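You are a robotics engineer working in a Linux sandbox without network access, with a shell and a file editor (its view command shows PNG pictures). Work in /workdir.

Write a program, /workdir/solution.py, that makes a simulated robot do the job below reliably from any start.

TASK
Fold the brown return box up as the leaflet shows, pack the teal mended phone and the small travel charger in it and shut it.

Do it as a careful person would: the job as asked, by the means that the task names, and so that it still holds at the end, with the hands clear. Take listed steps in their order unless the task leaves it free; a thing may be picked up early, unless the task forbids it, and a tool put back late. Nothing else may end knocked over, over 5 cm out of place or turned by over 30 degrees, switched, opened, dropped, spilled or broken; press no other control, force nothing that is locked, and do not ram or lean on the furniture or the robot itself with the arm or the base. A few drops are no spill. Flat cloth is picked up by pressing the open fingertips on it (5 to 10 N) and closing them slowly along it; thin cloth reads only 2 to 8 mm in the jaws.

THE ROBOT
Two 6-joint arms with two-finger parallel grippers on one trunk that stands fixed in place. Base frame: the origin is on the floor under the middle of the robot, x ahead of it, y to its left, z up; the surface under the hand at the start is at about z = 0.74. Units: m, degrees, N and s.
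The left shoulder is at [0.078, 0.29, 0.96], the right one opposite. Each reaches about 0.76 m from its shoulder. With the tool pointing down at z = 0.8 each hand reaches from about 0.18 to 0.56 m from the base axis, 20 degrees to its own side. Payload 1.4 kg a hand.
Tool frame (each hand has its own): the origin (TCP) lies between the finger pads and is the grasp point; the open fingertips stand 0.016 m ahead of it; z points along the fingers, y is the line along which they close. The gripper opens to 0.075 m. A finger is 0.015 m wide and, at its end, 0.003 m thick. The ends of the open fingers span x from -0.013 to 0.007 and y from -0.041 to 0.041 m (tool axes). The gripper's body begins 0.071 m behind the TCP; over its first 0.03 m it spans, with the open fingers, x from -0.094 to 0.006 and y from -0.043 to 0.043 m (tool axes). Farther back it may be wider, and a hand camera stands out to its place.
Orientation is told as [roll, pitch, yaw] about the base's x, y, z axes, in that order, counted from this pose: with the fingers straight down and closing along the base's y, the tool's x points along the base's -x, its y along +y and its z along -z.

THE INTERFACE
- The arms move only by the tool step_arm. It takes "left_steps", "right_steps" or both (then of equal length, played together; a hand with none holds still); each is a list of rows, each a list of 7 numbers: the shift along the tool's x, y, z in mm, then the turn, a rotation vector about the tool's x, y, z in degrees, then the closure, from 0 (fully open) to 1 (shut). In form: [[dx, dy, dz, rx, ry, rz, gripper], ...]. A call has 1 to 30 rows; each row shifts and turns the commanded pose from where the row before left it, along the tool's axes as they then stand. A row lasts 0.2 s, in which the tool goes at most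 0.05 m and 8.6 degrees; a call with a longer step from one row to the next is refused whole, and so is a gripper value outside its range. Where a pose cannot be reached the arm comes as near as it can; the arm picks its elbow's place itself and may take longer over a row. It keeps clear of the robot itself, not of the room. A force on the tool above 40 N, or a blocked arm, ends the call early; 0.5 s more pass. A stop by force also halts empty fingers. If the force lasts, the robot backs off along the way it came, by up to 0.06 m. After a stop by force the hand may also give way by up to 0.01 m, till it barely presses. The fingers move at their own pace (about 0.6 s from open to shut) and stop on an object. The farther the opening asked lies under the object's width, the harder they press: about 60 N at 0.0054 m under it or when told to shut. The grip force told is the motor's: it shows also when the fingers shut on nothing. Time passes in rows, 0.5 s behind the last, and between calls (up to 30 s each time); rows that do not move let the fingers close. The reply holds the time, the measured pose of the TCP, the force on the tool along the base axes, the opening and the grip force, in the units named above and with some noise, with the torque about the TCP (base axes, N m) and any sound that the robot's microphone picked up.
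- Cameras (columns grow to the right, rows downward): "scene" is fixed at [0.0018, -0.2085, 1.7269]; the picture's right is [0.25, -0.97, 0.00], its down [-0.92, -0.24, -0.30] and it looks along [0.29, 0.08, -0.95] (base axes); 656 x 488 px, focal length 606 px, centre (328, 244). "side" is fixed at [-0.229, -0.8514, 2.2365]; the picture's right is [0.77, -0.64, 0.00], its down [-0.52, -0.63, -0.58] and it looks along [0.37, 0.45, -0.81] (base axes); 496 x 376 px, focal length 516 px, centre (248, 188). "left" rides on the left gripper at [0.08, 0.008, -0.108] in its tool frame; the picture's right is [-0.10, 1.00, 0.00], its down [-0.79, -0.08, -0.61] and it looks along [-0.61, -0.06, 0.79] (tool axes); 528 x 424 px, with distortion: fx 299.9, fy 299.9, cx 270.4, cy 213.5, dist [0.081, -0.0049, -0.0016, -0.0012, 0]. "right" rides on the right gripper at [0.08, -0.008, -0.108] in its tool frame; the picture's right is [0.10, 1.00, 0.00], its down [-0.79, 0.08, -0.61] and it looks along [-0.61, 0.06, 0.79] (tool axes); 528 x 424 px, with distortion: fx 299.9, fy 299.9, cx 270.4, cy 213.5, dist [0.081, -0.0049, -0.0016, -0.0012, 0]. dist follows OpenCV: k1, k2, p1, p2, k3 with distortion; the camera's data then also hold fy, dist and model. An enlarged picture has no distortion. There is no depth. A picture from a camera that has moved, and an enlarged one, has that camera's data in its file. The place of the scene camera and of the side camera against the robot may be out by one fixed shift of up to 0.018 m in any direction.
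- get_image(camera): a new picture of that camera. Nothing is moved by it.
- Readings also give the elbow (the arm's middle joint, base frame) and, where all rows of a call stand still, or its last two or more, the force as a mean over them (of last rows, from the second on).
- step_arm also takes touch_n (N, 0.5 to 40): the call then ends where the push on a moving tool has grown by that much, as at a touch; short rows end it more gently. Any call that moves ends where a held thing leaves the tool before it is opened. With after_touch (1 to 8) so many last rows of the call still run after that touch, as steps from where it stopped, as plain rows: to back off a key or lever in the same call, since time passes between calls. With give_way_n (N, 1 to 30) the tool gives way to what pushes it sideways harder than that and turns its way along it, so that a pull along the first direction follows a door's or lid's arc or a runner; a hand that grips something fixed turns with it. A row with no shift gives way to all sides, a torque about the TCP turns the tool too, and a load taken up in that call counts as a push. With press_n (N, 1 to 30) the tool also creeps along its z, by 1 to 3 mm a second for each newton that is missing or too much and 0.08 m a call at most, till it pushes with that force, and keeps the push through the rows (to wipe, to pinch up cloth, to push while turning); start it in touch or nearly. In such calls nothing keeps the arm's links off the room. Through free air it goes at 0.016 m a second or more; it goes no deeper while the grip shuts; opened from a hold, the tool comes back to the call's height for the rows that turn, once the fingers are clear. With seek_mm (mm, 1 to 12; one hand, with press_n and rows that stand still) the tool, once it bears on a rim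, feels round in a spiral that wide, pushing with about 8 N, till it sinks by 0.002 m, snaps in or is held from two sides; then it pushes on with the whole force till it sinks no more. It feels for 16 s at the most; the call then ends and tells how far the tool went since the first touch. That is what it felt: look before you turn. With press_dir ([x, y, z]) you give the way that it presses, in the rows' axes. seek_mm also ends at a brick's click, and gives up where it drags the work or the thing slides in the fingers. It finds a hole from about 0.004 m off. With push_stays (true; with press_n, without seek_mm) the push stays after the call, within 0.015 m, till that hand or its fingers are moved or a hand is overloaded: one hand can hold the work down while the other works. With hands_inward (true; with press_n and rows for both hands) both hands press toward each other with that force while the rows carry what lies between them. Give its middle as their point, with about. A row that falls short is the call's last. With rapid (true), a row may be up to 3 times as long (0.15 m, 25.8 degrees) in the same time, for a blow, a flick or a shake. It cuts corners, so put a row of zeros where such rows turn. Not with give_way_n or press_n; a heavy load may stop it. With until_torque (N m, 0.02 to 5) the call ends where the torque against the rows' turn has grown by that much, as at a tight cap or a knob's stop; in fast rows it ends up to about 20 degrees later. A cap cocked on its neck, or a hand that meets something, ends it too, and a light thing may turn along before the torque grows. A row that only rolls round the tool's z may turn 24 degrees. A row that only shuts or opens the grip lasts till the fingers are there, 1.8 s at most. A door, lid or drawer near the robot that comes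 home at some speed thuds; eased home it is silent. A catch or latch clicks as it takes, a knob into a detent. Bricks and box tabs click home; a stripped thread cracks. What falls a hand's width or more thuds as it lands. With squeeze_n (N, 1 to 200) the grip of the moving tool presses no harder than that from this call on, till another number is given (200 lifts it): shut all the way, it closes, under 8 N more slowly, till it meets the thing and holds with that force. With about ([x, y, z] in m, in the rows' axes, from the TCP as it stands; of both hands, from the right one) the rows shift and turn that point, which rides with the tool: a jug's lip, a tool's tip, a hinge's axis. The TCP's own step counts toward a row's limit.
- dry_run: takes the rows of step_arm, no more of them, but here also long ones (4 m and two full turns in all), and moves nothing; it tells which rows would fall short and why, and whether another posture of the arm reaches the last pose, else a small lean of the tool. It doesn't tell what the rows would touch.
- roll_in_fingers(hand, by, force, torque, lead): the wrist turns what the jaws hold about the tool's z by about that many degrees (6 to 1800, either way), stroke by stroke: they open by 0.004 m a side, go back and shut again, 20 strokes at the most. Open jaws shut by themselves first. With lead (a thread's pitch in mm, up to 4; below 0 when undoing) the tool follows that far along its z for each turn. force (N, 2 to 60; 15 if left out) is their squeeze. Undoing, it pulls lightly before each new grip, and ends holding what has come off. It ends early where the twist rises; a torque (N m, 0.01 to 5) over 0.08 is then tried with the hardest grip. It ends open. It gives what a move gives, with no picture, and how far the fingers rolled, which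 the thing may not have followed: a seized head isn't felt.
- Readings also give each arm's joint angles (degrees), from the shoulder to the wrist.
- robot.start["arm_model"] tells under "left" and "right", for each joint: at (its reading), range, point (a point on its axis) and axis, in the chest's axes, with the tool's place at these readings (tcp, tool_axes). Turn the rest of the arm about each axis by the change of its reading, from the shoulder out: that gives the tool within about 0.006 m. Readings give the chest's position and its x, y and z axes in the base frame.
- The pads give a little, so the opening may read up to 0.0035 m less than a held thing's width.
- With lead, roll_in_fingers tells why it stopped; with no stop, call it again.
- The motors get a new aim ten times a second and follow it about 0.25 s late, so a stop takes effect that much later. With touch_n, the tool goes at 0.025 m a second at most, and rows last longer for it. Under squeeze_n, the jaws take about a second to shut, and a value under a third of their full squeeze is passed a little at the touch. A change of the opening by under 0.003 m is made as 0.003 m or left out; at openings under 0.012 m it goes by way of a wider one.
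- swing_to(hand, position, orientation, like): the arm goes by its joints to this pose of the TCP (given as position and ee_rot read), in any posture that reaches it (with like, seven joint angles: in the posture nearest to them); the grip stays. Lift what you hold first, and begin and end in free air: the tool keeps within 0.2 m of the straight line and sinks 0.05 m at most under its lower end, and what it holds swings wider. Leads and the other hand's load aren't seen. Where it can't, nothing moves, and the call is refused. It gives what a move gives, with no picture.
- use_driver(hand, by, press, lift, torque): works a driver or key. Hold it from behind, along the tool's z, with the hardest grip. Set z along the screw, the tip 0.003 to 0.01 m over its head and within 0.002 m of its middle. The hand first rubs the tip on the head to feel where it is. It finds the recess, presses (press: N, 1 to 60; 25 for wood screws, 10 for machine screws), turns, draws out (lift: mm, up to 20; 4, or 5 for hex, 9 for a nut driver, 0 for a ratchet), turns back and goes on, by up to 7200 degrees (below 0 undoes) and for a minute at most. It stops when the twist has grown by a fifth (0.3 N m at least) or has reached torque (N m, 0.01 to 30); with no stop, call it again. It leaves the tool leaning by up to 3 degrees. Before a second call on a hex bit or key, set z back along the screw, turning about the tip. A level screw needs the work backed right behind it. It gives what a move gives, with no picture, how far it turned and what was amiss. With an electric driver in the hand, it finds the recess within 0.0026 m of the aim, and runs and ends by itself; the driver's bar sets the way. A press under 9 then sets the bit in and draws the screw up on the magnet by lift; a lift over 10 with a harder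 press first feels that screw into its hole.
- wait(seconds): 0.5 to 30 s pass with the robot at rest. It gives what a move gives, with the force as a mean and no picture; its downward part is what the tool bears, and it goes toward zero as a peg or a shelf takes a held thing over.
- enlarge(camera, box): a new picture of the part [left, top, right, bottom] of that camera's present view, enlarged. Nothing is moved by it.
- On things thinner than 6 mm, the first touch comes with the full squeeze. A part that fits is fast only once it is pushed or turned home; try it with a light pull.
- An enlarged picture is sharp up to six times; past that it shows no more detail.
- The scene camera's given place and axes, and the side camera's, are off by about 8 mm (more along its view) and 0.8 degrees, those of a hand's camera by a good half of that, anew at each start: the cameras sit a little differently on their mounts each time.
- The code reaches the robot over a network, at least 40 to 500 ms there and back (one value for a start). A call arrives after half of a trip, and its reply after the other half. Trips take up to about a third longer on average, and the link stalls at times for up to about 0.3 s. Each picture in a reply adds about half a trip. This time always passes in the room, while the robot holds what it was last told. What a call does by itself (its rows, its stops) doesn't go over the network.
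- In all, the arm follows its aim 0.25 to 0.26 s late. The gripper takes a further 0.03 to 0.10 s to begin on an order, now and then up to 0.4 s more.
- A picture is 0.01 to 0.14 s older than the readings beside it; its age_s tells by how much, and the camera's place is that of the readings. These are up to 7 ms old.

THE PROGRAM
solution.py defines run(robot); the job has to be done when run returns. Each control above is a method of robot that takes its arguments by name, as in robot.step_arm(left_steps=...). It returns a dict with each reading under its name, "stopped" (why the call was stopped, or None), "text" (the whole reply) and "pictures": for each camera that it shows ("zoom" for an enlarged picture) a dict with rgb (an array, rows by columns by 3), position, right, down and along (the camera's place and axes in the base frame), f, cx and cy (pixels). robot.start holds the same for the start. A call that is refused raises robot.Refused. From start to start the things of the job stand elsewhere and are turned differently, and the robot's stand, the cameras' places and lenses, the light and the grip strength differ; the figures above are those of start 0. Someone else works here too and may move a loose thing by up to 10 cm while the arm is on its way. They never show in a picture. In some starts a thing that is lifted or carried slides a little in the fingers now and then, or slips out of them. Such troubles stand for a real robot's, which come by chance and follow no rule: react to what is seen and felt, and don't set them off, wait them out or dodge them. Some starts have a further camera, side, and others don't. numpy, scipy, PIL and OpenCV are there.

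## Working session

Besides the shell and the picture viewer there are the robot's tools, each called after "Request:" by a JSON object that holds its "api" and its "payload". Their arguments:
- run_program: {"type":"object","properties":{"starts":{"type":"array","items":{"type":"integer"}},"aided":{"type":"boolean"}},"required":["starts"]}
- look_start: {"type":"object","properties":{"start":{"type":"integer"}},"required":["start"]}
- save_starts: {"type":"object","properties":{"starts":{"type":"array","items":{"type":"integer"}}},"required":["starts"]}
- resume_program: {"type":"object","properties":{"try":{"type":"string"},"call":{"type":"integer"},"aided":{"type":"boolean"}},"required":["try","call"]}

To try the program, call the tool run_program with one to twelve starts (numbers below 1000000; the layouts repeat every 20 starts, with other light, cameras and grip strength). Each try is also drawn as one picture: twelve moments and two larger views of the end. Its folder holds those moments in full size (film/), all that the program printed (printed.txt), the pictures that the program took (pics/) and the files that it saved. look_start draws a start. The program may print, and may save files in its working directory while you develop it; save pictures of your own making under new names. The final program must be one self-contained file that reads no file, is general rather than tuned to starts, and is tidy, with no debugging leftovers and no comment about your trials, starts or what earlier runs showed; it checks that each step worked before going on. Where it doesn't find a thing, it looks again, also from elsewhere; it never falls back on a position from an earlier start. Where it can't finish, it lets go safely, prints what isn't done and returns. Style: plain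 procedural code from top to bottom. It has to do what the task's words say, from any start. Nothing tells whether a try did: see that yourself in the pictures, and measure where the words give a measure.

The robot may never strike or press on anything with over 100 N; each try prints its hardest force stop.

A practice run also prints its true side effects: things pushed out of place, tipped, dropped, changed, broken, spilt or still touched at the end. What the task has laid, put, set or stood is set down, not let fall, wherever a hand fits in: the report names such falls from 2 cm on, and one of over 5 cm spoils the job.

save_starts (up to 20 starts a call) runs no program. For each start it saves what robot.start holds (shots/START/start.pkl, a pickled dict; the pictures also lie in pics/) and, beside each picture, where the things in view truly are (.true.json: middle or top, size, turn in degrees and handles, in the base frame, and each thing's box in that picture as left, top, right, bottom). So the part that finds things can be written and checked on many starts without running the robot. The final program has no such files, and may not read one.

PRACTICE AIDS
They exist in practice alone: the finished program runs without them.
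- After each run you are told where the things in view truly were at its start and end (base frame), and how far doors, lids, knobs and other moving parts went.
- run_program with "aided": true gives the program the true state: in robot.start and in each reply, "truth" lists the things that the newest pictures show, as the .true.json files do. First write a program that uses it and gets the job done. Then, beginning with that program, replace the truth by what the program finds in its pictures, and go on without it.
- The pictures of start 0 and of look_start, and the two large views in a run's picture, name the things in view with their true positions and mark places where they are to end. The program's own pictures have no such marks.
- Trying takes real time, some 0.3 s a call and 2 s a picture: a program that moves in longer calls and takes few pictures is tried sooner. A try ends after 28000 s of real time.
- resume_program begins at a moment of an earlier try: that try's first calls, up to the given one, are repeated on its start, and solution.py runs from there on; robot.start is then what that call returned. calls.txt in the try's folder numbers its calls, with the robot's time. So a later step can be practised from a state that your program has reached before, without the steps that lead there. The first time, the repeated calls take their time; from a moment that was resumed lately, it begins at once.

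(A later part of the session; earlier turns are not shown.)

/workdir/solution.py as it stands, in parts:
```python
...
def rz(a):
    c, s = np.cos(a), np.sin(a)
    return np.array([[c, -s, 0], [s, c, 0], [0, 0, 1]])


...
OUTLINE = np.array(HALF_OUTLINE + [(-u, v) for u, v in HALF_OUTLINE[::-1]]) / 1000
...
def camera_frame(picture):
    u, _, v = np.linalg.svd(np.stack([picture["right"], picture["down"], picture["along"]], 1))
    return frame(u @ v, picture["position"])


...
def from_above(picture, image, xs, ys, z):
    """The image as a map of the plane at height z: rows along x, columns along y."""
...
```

Request:
{"api": "resume_program", "payload": {"try": "006_start6", "call": 34, "aided": true}}

```text
start 6: the program ran to its end; ended at 87 s after 21 calls; force stops 0; side effects: return box is still touched; picture: runs/023_start6/film.png
truly, at the start (base frame, m): brown return box middle [0.405, 0.143, 0.747], turned -92.0 degrees; teal mended phone middle [0.484, -0.181, 0.754], turned -107.0 degrees; brown return box inside top [0.407, 0.143, 0.749], turned -92.0 degrees; small travel charger middle [0.29, -0.237, 0.757], turned 96.0 degrees; brown return box left front ear middle [0.327, 0.247, 0.747], turned to -0.0 degrees (shut 90.0, open 0.0); brown return box left side middle [0.409, 0.244, 0.747], turned to -0.0 degrees (shut 90.0, open 0.0); brown return box inner wall middle [0.278, 0.148, 0.747], turned to 0.0 degrees (shut 90.0, open 0.0); brown return box left back ear middle [0.489, 0.241, 0.747], turned to 0.0 degrees (shut 90.0, open 0.0); brown return box wall top middle [0.301, 0.147, 0.747], turned to 0.0 degrees (shut 90.0, open 0.0); brown return box front wall middle [0.324, 0.146, 0.747], turned to -0.0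 degrees (shut 90.0, open 0.0)
truly, at the end (base frame, m): brown return box middle [0.412, 0.159, 0.748], turned -120.0 degrees; teal mended phone middle [0.484, -0.181, 0.754], turned -107.0 degrees; brown return box inside top [0.413, 0.158, 0.749], turned -120.0 degrees; small travel charger middle [0.29, -0.237, 0.757], turned 96.0 degrees; brown return box right side middle [0.361, 0.071, 0.748], turned to 0.0 degrees (shut 90.0, open 0.0); brown return box right front ear middle [0.29, 0.112, 0.748], turned to 0.0 degrees (shut 90.0, open 0.0); brown return box front wall middle [0.341, 0.199, 0.748], turned to 0.0 degrees (shut 90.0, open 0.0); brown return box wall top middle [0.321, 0.211, 0.748], turned to -0.0 degrees (shut 90.0, open 0.0); brown return box inner wall middle [0.302, 0.222, 0.748], turned to -0.0 degrees (shut 90.0, open 0.0); brown return box right back ear middle [0.431, 0.031, 0.748], turned to -0.0 degrees (shut 90.0, open 0.0); brown return box back wall middle [0.482, 0.118, 0.748], turned to -0.1 degrees (shut 90.0, open 0.0); brown return box left side middle [0.462, 0.247, 0.747], turned to -0.0 degrees (shut 90.0, open 0.0); brown return box left front ear middle [0.39, 0.287, 0.747], turned to -0.0 degrees (shut 90.0, open 0.0); brown return box left back ear middle [0.532, 0.206, 0.748], turned to 0.1 degrees (shut 90.0, open 0.0); brown return box right lid wing middle [0.505, 0.0, 0.748], turned to 0.0 degrees (shut 90.0, open 0.0); brown return box lid middle [0.548, 0.08, 0.748], turned to 0.0 degrees (shut 90.0, open 0.0)
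truly, parts that move: brown return box left front ear turns from 90 (shut) to 0 (open) degrees: -0 at the start, -0 to -0 on the way, -0 at the end; brown return box left side turns from 90 (shut) to 0 (open) degrees: -0 at the start, -0 to -0 on the way, -0 at the end; brown return box inner wall turns from 90 (shut) to 0 (open) degrees: 0 at the start, 0 to 0 on the way, -0 at the end; brown return box left back ear turns from 90 (shut) to 0 (open) degrees: 0 at the start, 0 to 0.1 on the way, 0.1 at the end; brown return box wall top turns from 90 (shut) to 0 (open) degrees: 0 at the start, 0 to 0 on the way, -0 at the end; brown return box front wall turns from 90 (shut) to 0 (open) degrees: -0 at the start, -0 to -0 on the way, 0 at the end; brown return box right side turns from 90 (shut) to 0 (open) degrees: 0 at the start, 0 to 0 on the way, 0 at the end; brown return box right front ear turns from 90 (shut) to 0 (open) degrees: -0 at the start, -0 to -0 on the way, 0 at the end
down [ 42.7 -53.4  -0.7]
-51.0 [ 42.9 -53.3  -0.9] [-3.2, 2.2, 2.5]
-52.5 [ 42.9 -52.6  -0.7] [1.4, 0.5, 4.6]
-54.0 [ 43.2 -53.2  -0.8] [1.8, 0.3, -0.6]
-55.5 [ 44.1 -55.7  -2.1] [2.2, 0.1, 0.1]
-57.0 [ 43.5 -57.   -1.8] [2.8, 0.1, -0.9]
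-58.5 [ 43.7 -58.5  -1.4] [3.1, -1.9, -0.4]
-60.0 [ 43.4 -60.3  -1.4] [2.1, -0.9, -1.4]
-61.5 [ 43.4 -61.6  -1.5] [1.8, -0.6, -0.6]
-63.0 [ 43.6 -63.3  -1.4] [2.1, 0.2, -0.7]
in ltip [ 44.3 -37.3   2.3] w 49.8 g 0.1 F [ 2.1  0.2 -0.7] box [0.398, 0.143, 0.747] -93.0 tilt 0 |  
== ckpt in call 49 t=76.1
turn -20 ltip [ 20.3 -40.8   1.5] w 50.0 g 0.0 F [ 0.1 -2.1  0.6] box [0.401, 0.154, 0.748] -104.0 tilt 0 |  
turn -50 ltip [-24.8 -40.7   1.5] w 50.0 g 0.0 F [-1.5 -0.1  0.7] box [0.413, 0.177, 0.747] -133.0 tilt 0 |  
turn -20 ltip [ 16.5 -43.5   0.6] w 50.0 g 0.0 F [ 1.1 -0.4 -0.8] box [0.412, 0.159, 0.748] -120.0 tilt 0 |
```

```bash
cd /workdir; cat > w/lay.py <<'EOF'
import json, glob, numpy as np, cv2, pickle, sys
sys.path.insert(0,'/workdir')
import solution as s
L={}
for k in range(20):
    d={}
    for f in glob.glob(f'shots/{k}/pics/*.true.json'):
        for t in json.load(open(f))['things']: d[t['name']]=t
    L[k]=d
pickle.dump(L,open('w/lay.pkl','wb'))
names=set(n for d in L.values() for n in d); print([n for n in names if 'return box' not in n])
ims=[]
for k,d in L.items():
    im=np.full((300,300,3),200,np.uint8)
    def P(X): X=np.array(X); return np.int32(np.c_[(0.6-X[:,1])*300*.9,(0.95-X[:,0])*300]*16)
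    def rect(t,col):
        a,b=t['size'][0]/2,t['size'][1]/2; R=s.rz(t['yaw']*s.DEG)[:2,:2]
        cv2.fillPoly(im,[P(np.array([(a,b),(a,-b),(-a,-b),(-a,b)])@R.T+t['centre'][:2])],col,shift=4)
    line=f"{k:2d}"
    b=d.get('black work board')
    if b:
        rect(b,(50,50,50)); line+=f" edge {b['centre'][1]+.34:.3f} near {b['centre'][0]-.26:.3f} yaw {b['yaw']}"
    for n,t in d.items():
        if 'leaflet' in n and 'centre' in t: rect(t,(255,255,255)); line+=f" leaf {t['centre'][:2]} {t['yaw']}"
    t=d.get('brown return box')
    if t:
        cv2.fillPoly(im,[P(s.OUTLINE@s.rz(t['yaw']*s.DEG)[:2,:2].T+t['centre'][:2])],(60,110,170),shift=4); line+=f" box {t['centre'][:2]} {t['yaw']}"
    for n,c in (('teal mended phone',(150,150,0)),('small travel charger',(230,230,230))):
        if n in d: rect(d[n],c); line+=f" {n[0]} {d[n]['centre'][:2]}"
    for y in (.3,-.3): cv2.circle(im,tuple(P([(.06,y)])[0]//16),4,(0,0,255),-1)
    cv2.putText(im,str(k),(3,15),0,.5,(0,0,0)); ims.append(im); print(line)
cv2.imwrite('w/m.png',np.vstack([np.hstack(ims[i:i+5]) for i in range(0,20,5)]))
EOF
python3 w/lay.py
```

```text
['small travel charger', 'teal mended phone', 'black work board', 'leaflet']
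 0 box [0.461, 0.104] 41.0 t [0.468, -0.189] s [0.251, -0.179]
 1 box [0.468, 0.18] -55.0 t [0.472, -0.236] s [0.416, -0.12]
 2 box [0.51, 0.247] 135.0 t [0.472, -0.142] s [0.411, -0.047]
 3 edge 0.240 near 0.199 yaw -90.0 leaf [0.618, -0.245] -90.0 box [0.36, 0.168] -36.0 t [0.382, -0.218] s [0.431, -0.121]
 4 box [0.497, 0.166] 90.0 t [0.49, -0.159] s [0.297, -0.114]
 5 box [0.481, 0.249] 134.0 t [0.525, -0.035] s [0.305, -0.094]
 6 box [0.405, 0.143] -92.0 t [0.484, -0.181] s [0.29, -0.237]
 7 box [0.507, 0.18] 7.0 t [0.541, -0.162] s [0.411, -0.083]
 8 box [0.536, 0.14] 144.0 t [0.603, -0.223] s [0.392, -0.221]
 9 box [0.395, 0.147] -123.0 t [0.455, -0.27] s [0.359, -0.231]
10 edge 0.354 near 0.216 yaw -91.0 box [0.372, 0.291] -90.0 t [0.463, -0.084] s [0.351, -0.008]
11 box [0.503, 0.169] -93.0 t [0.51, -0.158] s [0.405, -0.106]
12 box [0.494, 0.263] -73.0 t [0.45, -0.063] s [0.311, -0.119]
13 edge 0.186 near 0.197 yaw -89.0 leaf [0.619, -0.296] -89.0 box [0.463, 0.085] 119.0 t [0.235, -0.242] s [0.317, -0.254]
14 box [0.516, 0.102] 113.0 t [0.485, -0.292] s [0.33, -0.169]
15 edge 0.191 near 0.193 yaw -90.0 leaf [0.612, -0.294] -90.0 box [0.448, 0.102] -93.0 t [0.437, -0.17] s [0.356, -0.198]
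16 edge 0.136 near 0.219 yaw -91.0 leaf [0.634, -0.353] -91.0 box [0.427, 0.083] -48.0 t [0.303, -0.234] s [0.311, -0.324]
17 box [0.465, 0.187] -169.0 t [0.519, -0.172] s [0.391, -0.178]
18 edge 0.173 near 0.287 yaw -85.0 box [0.426, 0.084] -26.0 t [0.462, -0.308] s [0.44, -0.213]
19 box [0.487, 0.169] -20.0 t [0.529, -0.157] s [0.493, -0.052]
```

View /workdir/w/m.png

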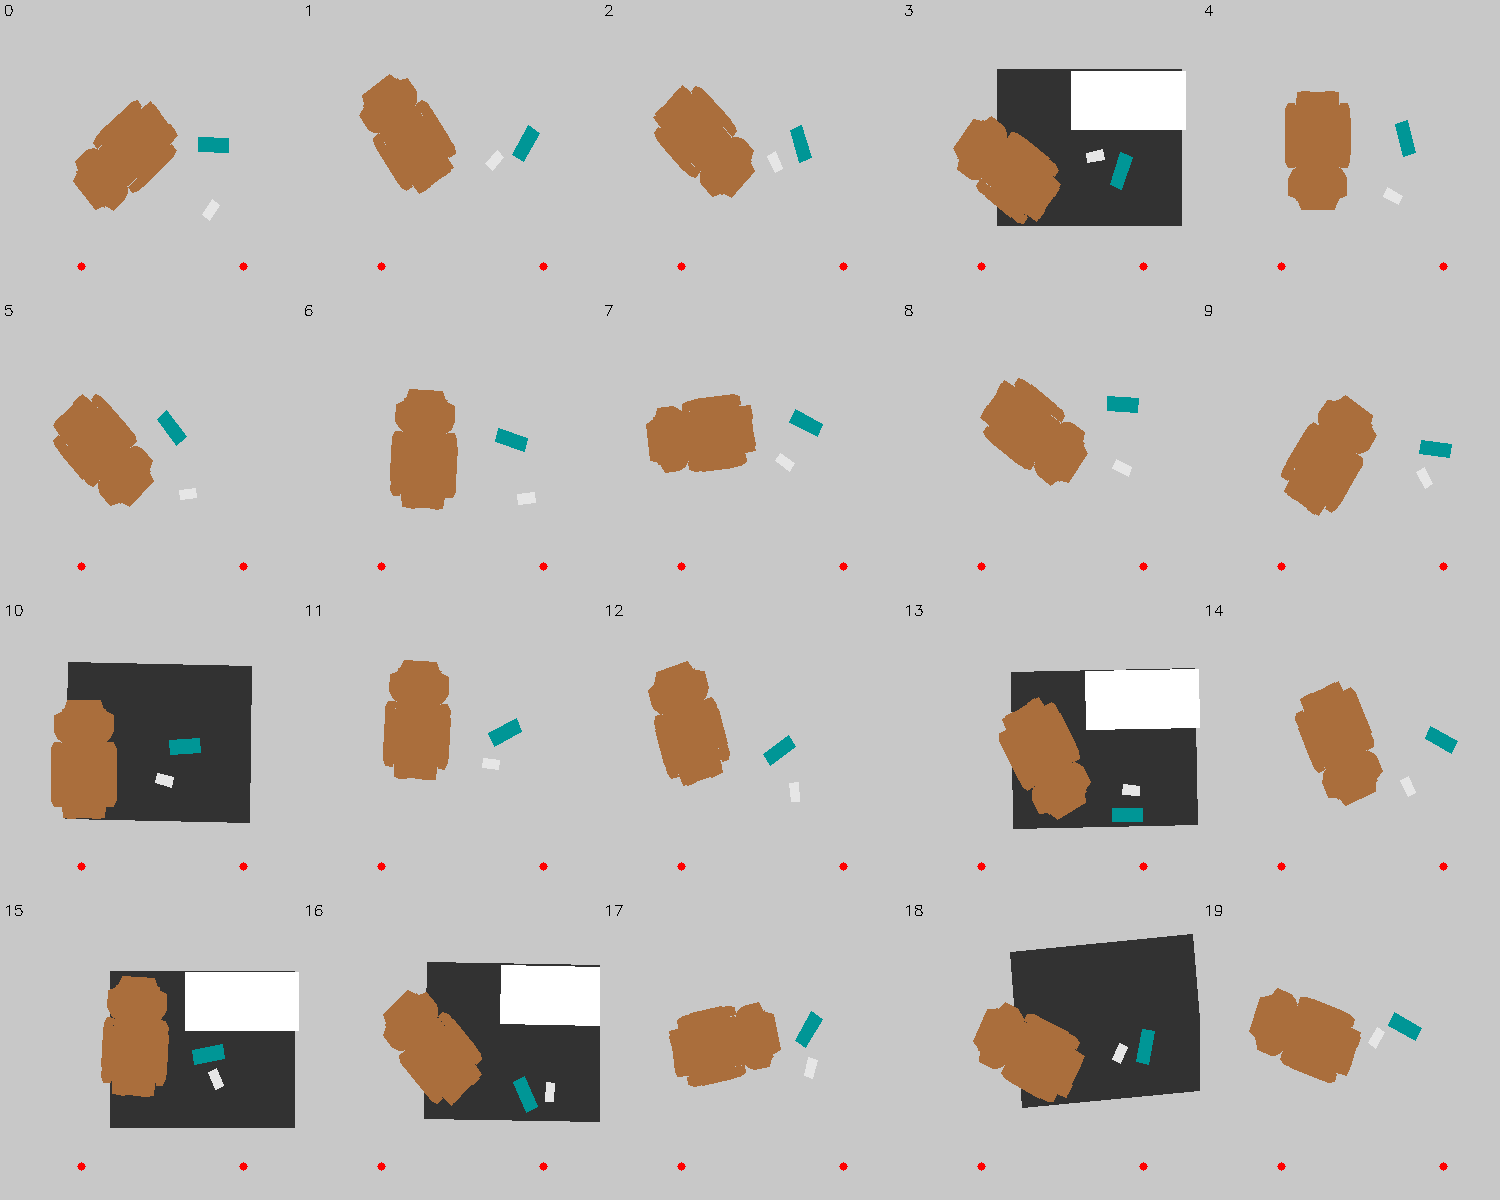

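```bash
cd /workdir; cat > w/t12.py <<'EOF'
import pickle, numpy as np, cv2, sys
sys.path.insert(0,'/workdir')
import solution as s
ims=[]
for k in range(20):
    st=pickle.load(open(f'shots/{k}/start.pkl','rb'))
    p=dict(st['pictures']['scene']); p['pose']=s.camera_frame(p)
    xs,ys=np.arange(.9,.1,-.0033),np.arange(.6,-.4,-.0033)
    im=np.nan_to_num(s.from_above(p,p['rgb'].astype(np.float32),xs,ys,.746))
    im=(255*(im/255)**.7).astype(np.uint8)[...,::-1].copy()
    cv2.putText(im,str(k),(3,15),0,.5,(0,255,255)); ims.append(im)
cv2.imwrite('w/m.png',np.vstack([np.hstack(ims[i:i+5]) for i in range(0,20,5)]))
EOF
python3 w/t12.py
```

```text
(no output)
```

View /workdir/w/m.png

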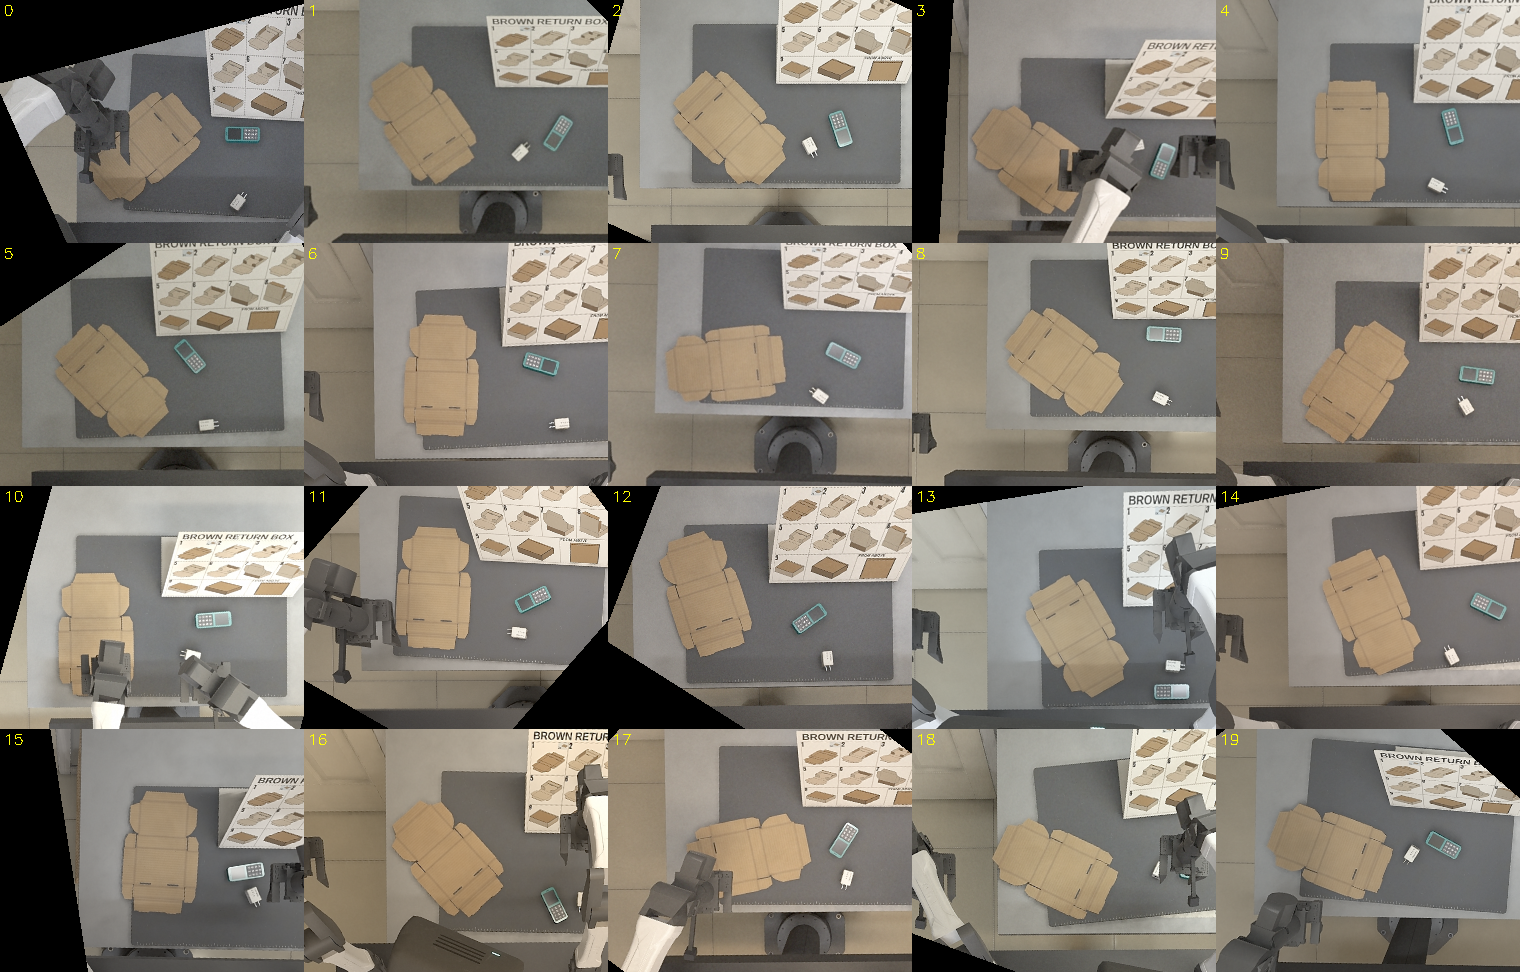

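```bash
cd /workdir && cat src/a_core.py
```

```text
import cv2
import numpy as np
from scipy.optimize import least_squares
from scipy.spatial.transform import Rotation

HANDS = ("left", "right")
DEG = np.pi / 180
UP = np.array([0.0, 0.0, 1.0])
BOARD_Z = 0.746          # the top of the work board; the calibration ties both arms to this plane
CARD = 0.0028            # thickness of the card

S = {}                   # all that the program has learnt so far


class GiveUp(Exception):
    pass


# ---------------------------------------------------------------- poses

def rx(a):
    c, s = np.cos(a), np.sin(a)
    return np.array([[1, 0, 0], [0, c, -s], [0, s, c]])


def ry(a):
    c, s = np.cos(a), np.sin(a)
    return np.array([[c, 0, s], [0, 1, 0], [-s, 0, c]])


def rz(a):
    c, s = np.cos(a), np.sin(a)
    return np.array([[c, -s, 0], [s, c, 0], [0, 0, 1]])


def rot(v):
    return cv2.Rodrigues(np.asarray(v, float))[0]


def rotvec(R):
    return Rotation.from_matrix(R).as_rotvec()


def frame(R=np.eye(3), p=(0, 0, 0)):
    T = np.eye(4)
    T[:3, :3] = R
    T[:3, 3] = p
    return T


def inv(T):
    return frame(T[:3, :3].T, -T[:3, :3].T @ T[:3, 3])


def nudge(x):
    return frame(rot(x[3:]), x[:3])


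def carry(T, X):
    return np.asarray(X) @ T[:3, :3].T + T[:3, 3]


def shifted(T, d):
    return frame(T[:3, :3], T[:3, 3] + d)


def unit(v):
    return np.asarray(v, float) / np.linalg.norm(v)


def norm(v):
    return float(np.linalg.norm(v))


def wrap(a):
    return (a + np.pi) % (2 * np.pi) - np.pi


def yaw_of(T):
    return np.arctan2(T[1, 0], T[0, 0])


def between(A, B, t):
    return frame(A[:3, :3] @ rot(t * rotvec(A[:3, :3].T @ B[:3, :3])), A[:3, 3] + t * (B[:3, 3] - A[:3, 3]))


def tool(fingers, camera_side):
    """Tool axes with the fingers along one direction and the hand camera toward another."""
    z = unit(fingers)
    x = unit(np.asarray(camera_side, float) - z * (z @ camera_side))
    return np.stack([x, np.cross(z, x), z], 1)


# ---------------------------------------------------------------- the arms

ARM_FOOT = {"left": np.array([0.06, 0.3, 0.96]), "right": np.array([0.06, -0.3, 0.96])}
SHOULDER, UPPER_ARM, FOREARM, FOREARM_BEND, WRIST = 0.02, 0.264, 0.2522, 13.76 * DEG, 0.074
TCP = np.array([0.044, 0, 0.1663])                       # from the wrist's middle, tool axes
TIP = frame(p=(0, 0, 0.016))                             # the fingertips, from the TCP
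POINT_DOWN = np.diag([-1.0, 1.0, -1.0])
LOWEST = np.array([-120, -30, 22, -86, -84, -115]) * DEG
HIGHEST = np.array([120, 110, 165, 86, 84, 115]) * DEG
STIFFNESS = np.array([80, 80, 80, 10, 10, 10.0])         # N m / rad
FRICTION = np.array([0.35, 1.2, 0.85, 0.7, 0.7, 0.6]) * DEG   # how far a joint trails its aim
BACKLASH = np.array([0.18, 0.07, 0.05, 0.0, 0.07, 0.1]) * DEG


def links(hand, q):
    """Shoulder, elbow, the wrist's two joints and the TCP's pose at the joint angles q."""
    A = rz(q[0])
    shoulder = ARM_FOOT[hand] + A[:, 0] * SHOULDER
    elbow = shoulder + A @ ry(q[1])[:, 2] * UPPER_ARM
    pitch = elbow + A @ ry(q[1] + q[2] - FOREARM_BEND)[:, 2] * FOREARM
    B = A @ ry(q[1] + q[2] + q[3])
    wrist = pitch + B[:, 2] * WRIST
    R = B @ rx(q[4]) @ rz(q[5])
    return shoulder, elbow, pitch, wrist, frame(R, wrist + R @ TCP)


def forward(hand, q):
    return links(hand, q)[4]


def inverse(hand, T):
    W = T[:3, 3] - T[:3, :3] @ TCP - ARM_FOOT[hand]
    turn = np.arctan2(W[1], W[0])
    W, R = rz(-turn) @ W, rz(-turn) @ T[:3, :3]
    pitch = np.arctan2(R[0, 2], R[2, 2]) % (2 * np.pi)
    M = ry(-pitch) @ R
    x, z = W[0] - SHOULDER - WRIST * np.sin(pitch), W[2] - WRIST * np.cos(pitch)
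    bend = np.arccos(np.clip((x * x + z * z - UPPER_ARM ** 2 - FOREARM ** 2) / (2 * UPPER_ARM * FOREARM), -1, 1))
    lift = np.arctan2(x, z) - np.arctan2(FOREARM * np.sin(bend), UPPER_ARM + FOREARM * np.cos(bend))
    bend += FOREARM_BEND
    return np.array([turn, lift, bend, pitch - lift - bend, np.arctan2(-M[1, 2], M[2, 2]), np.arctan2(-M[0, 1], M[0, 0])])


def foot_error(hand, fix):
    foot = frame(p=ARM_FOOT[hand])
    return foot @ nudge(fix[6:12]) @ inv(foot)


def true_tip(hand, q, side=0.0, fix=None):
    """Where the fingertips truly are at these motor angles; side tells where each joint sits in its play."""
    fix = S[hand]["fix"] if fix is None else fix
    return foot_error(hand, fix) @ forward(hand, q + fix[:6] - BACKLASH * side) @ TIP


def joints_for(hand, T):
    fix = S[hand]["fix"]
    return inverse(hand, inv(foot_error(hand, fix)) @ T @ inv(TIP)) - fix[:6]


def slack(hand, T):
    """How far, in degrees, the nearest joint stays from its end at this pose."""
    q = joints_for(hand, T)
    return min((q - LOWEST).min(), (HIGHEST - q).min()) / DEG


def play_side(hand):
    return np.tanh((S[hand]["aim"] - S[hand]["q"]) / (0.2 * DEG))


def tip(hand):
    return true_tip(hand, S[hand]["q"], play_side(hand))


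def give(hand, q, force, point=None):
    """How far the soft joints give when the hand pushes with this force at this point (the fingertips if None)."""
    T = true_tip(hand, q)
    own = np.zeros(3) if point is None else carry(inv(T), point)
    return np.array([carry(true_tip(hand, q + e * 1e-5), own) - carry(T, own) for e in np.eye(6)]) @ force / 1e-5 / STIFFNESS


def read_pose(reply, hand):
    R = Rotation.from_euler("xyz", reply[hand + "_ee_rot"], degrees=True).as_matrix() @ POINT_DOWN
    return frame(R, reply[hand + "_position"])


def note(reply):
    S["reply"] = reply
    for hand in HANDS:
        S[hand]["q"] = inverse(hand, read_pose(reply, hand))
        S[hand]["width"] = reply[hand + "_width"]
        if any(key.startswith(hand + " hand out of reach") for key in reply):
            S[hand]["astray"] = True


def swing(hand, T):
    """A free move to an absolute pose, after which the arm's aim is known exactly."""
    q = joints_for(hand, T)
    pose = forward(hand, q)
    angles = Rotation.from_matrix(pose[:3, :3] @ POINT_DOWN).as_euler("xyz", degrees=True)
    note(S["robot"].swing_to(hand=hand, position=pose[:3, 3].tolist(), orientation=angles.tolist()))
    S[hand].update(aim=q, goal=T, astray=False, load=np.zeros(6))


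def send(aims, grips=None, **options):
    """Play lists of joint aims, one row each, or more where a row would be too long."""
    count = max(len(a) for a in aims.values())
    rows = {hand: [] for hand in aims}
    for i in range(count):
        ends = {hand: a[min(i, len(a) - 1)] for hand, a in aims.items()}
        steps = [inv(forward(hand, S[hand]["aim"])) @ forward(hand, q) for hand, q in ends.items()]
        parts = int(max(max(norm(D[:3, 3]) / 0.045, norm(rotvec(D[:3, :3])) / (7.8 * DEG)) for D in steps)) + 1
        for hand, q in ends.items():
            if grips and hand in grips:
                S[hand]["grip"] = grips[hand][min(i, len(grips[hand]) - 1)]
            poses = [forward(hand, a) for a in np.linspace(S[hand]["aim"], q, parts + 1)]
            for A, B in zip(poses, poses[1:]):
                D = inv(A) @ B
                rows[hand].append([*(D[:3, 3] * 1000).tolist(), *(rotvec(D[:3, :3]) / DEG).tolist(), float(S[hand]["grip"])])
            S[hand]["aim"] = q
    for i in range(0, len(next(iter(rows.values()))), 30):
        reply = S["robot"].step_arm(**{hand + "_steps": r[i:i + 30] for hand, r in rows.items()}, **options)
        note(reply)
        if reply["stopped"] or any(S[hand]["astray"] for hand in aims):
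            raise GiveUp(str((reply["stopped"], {k: v for k, v in reply.items() if "out of reach" in k})))


def aims_along(hand, poses, pushes=None):
    """Joint aims that lead the soft, rubbing joints through these poses; pushes lists (force, point) pairs for each."""
    arm = S[hand]
    side = np.clip((arm["aim"] - arm["q"] - arm["load"]) / FRICTION, -1, 1)
    last, aims = arm["q"], []
    for i, T in enumerate(poses):
        q = joints_for(hand, T)
        arm["load"] = sum((give(hand, q, *p) for p in (pushes[i] if pushes else ())), np.zeros(6))
        side = np.clip(side + (q - last) / (0.12 * DEG), -1, 1)
        aims.append(np.clip(q + (FRICTION + BACKLASH) * side + arm["load"], LOWEST - DEG, HIGHEST + DEG))
        last = q
    arm["goal"] = poses[-1]
    return aims


def line(A, B, pace=0.02):
    turn = norm(rotvec(A[:3, :3].T @ B[:3, :3]))
    n = int(max(norm(B[:3, 3] - A[:3, 3]) / pace, turn / (7 * DEG))) + 1
    return [between(A, B, (i + 1) / n) for i in range(n)]


def route(hand, stations, pace=0.02):
    poses, last = [], tip(hand)
    for T in stations:
        poses += line(last, T, pace)
        last = T
    return poses


def follow(hand, poses, pushes=None, grip=None, rest=0, **options):
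    aims = aims_along(hand, poses, pushes)
    send({hand: aims + aims[-1:] * rest}, None if grip is None else {hand: np.atleast_1d(grip)}, **options)


def settle(hand, T=None, within=0.0012, tries=3):
    """Correct the aim until the fingertips rest at T."""
    arm = S[hand]
    T = arm["goal"] = arm["goal"] if T is None else T
    for _ in range(tries):
        if norm(tip(hand)[:3, 3] - T[:3, 3]) < within:
            return True
        error = joints_for(hand, T) + BACKLASH * play_side(hand) - arm["q"]
        lead = (arm["aim"] - arm["q"] - arm["load"]) * np.sign(error)
        lead = np.sign(error) * np.maximum(lead, 0.75 * FRICTION)
        off = np.abs(error) > np.array([0.06, 0.07, 0.08, 0.15, 0.15, 0.5]) * DEG
        rest = 0.5 * (arm["aim"] - arm["q"] - arm["load"])
        send({hand: [arm["q"] + arm["load"] + np.where(off, lead + error, rest)]})
    return norm(tip(hand)[:3, 3] - T[:3, 3]) < within


def go(hand, *stations, pace=0.03, grip=None, within=None):
    follow(hand, route(hand, stations, pace), grip=grip, rest=3 if within else 0)
    if within:
        settle(hand, within=within)


def push(hand, force, rows=3):
    """Push with the fingertips from where they are."""
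    arm = S[hand]
    load = give(hand, arm["q"], force)
    aim = arm["q"] + load + FRICTION * np.clip(load / (0.5 * DEG), -1, 1)
    arm["load"] = load
    send({hand: list(np.linspace(arm["aim"], aim, rows + 1)[1:])})


def set_grip(hand, closure, rows=3, **options):
    send({hand: [S[hand]["aim"]] * rows}, {hand: [closure]}, **options)


def begin(robot):
    S.clear()
    S["robot"] = robot
    for hand in HANDS:
        S[hand] = dict(fix=FIX_GUESS.copy(), grip=0.0, astray=False, load=np.zeros(6), views=[], apexes=[])
    note(robot.start)
    for hand in HANDS:
        S[hand]["aim"] = S[hand]["q"]
        S[hand]["mount"] = inv(read_pose(robot.start, hand) @ TIP) @ camera_frame(robot.start["pictures"][hand])
```

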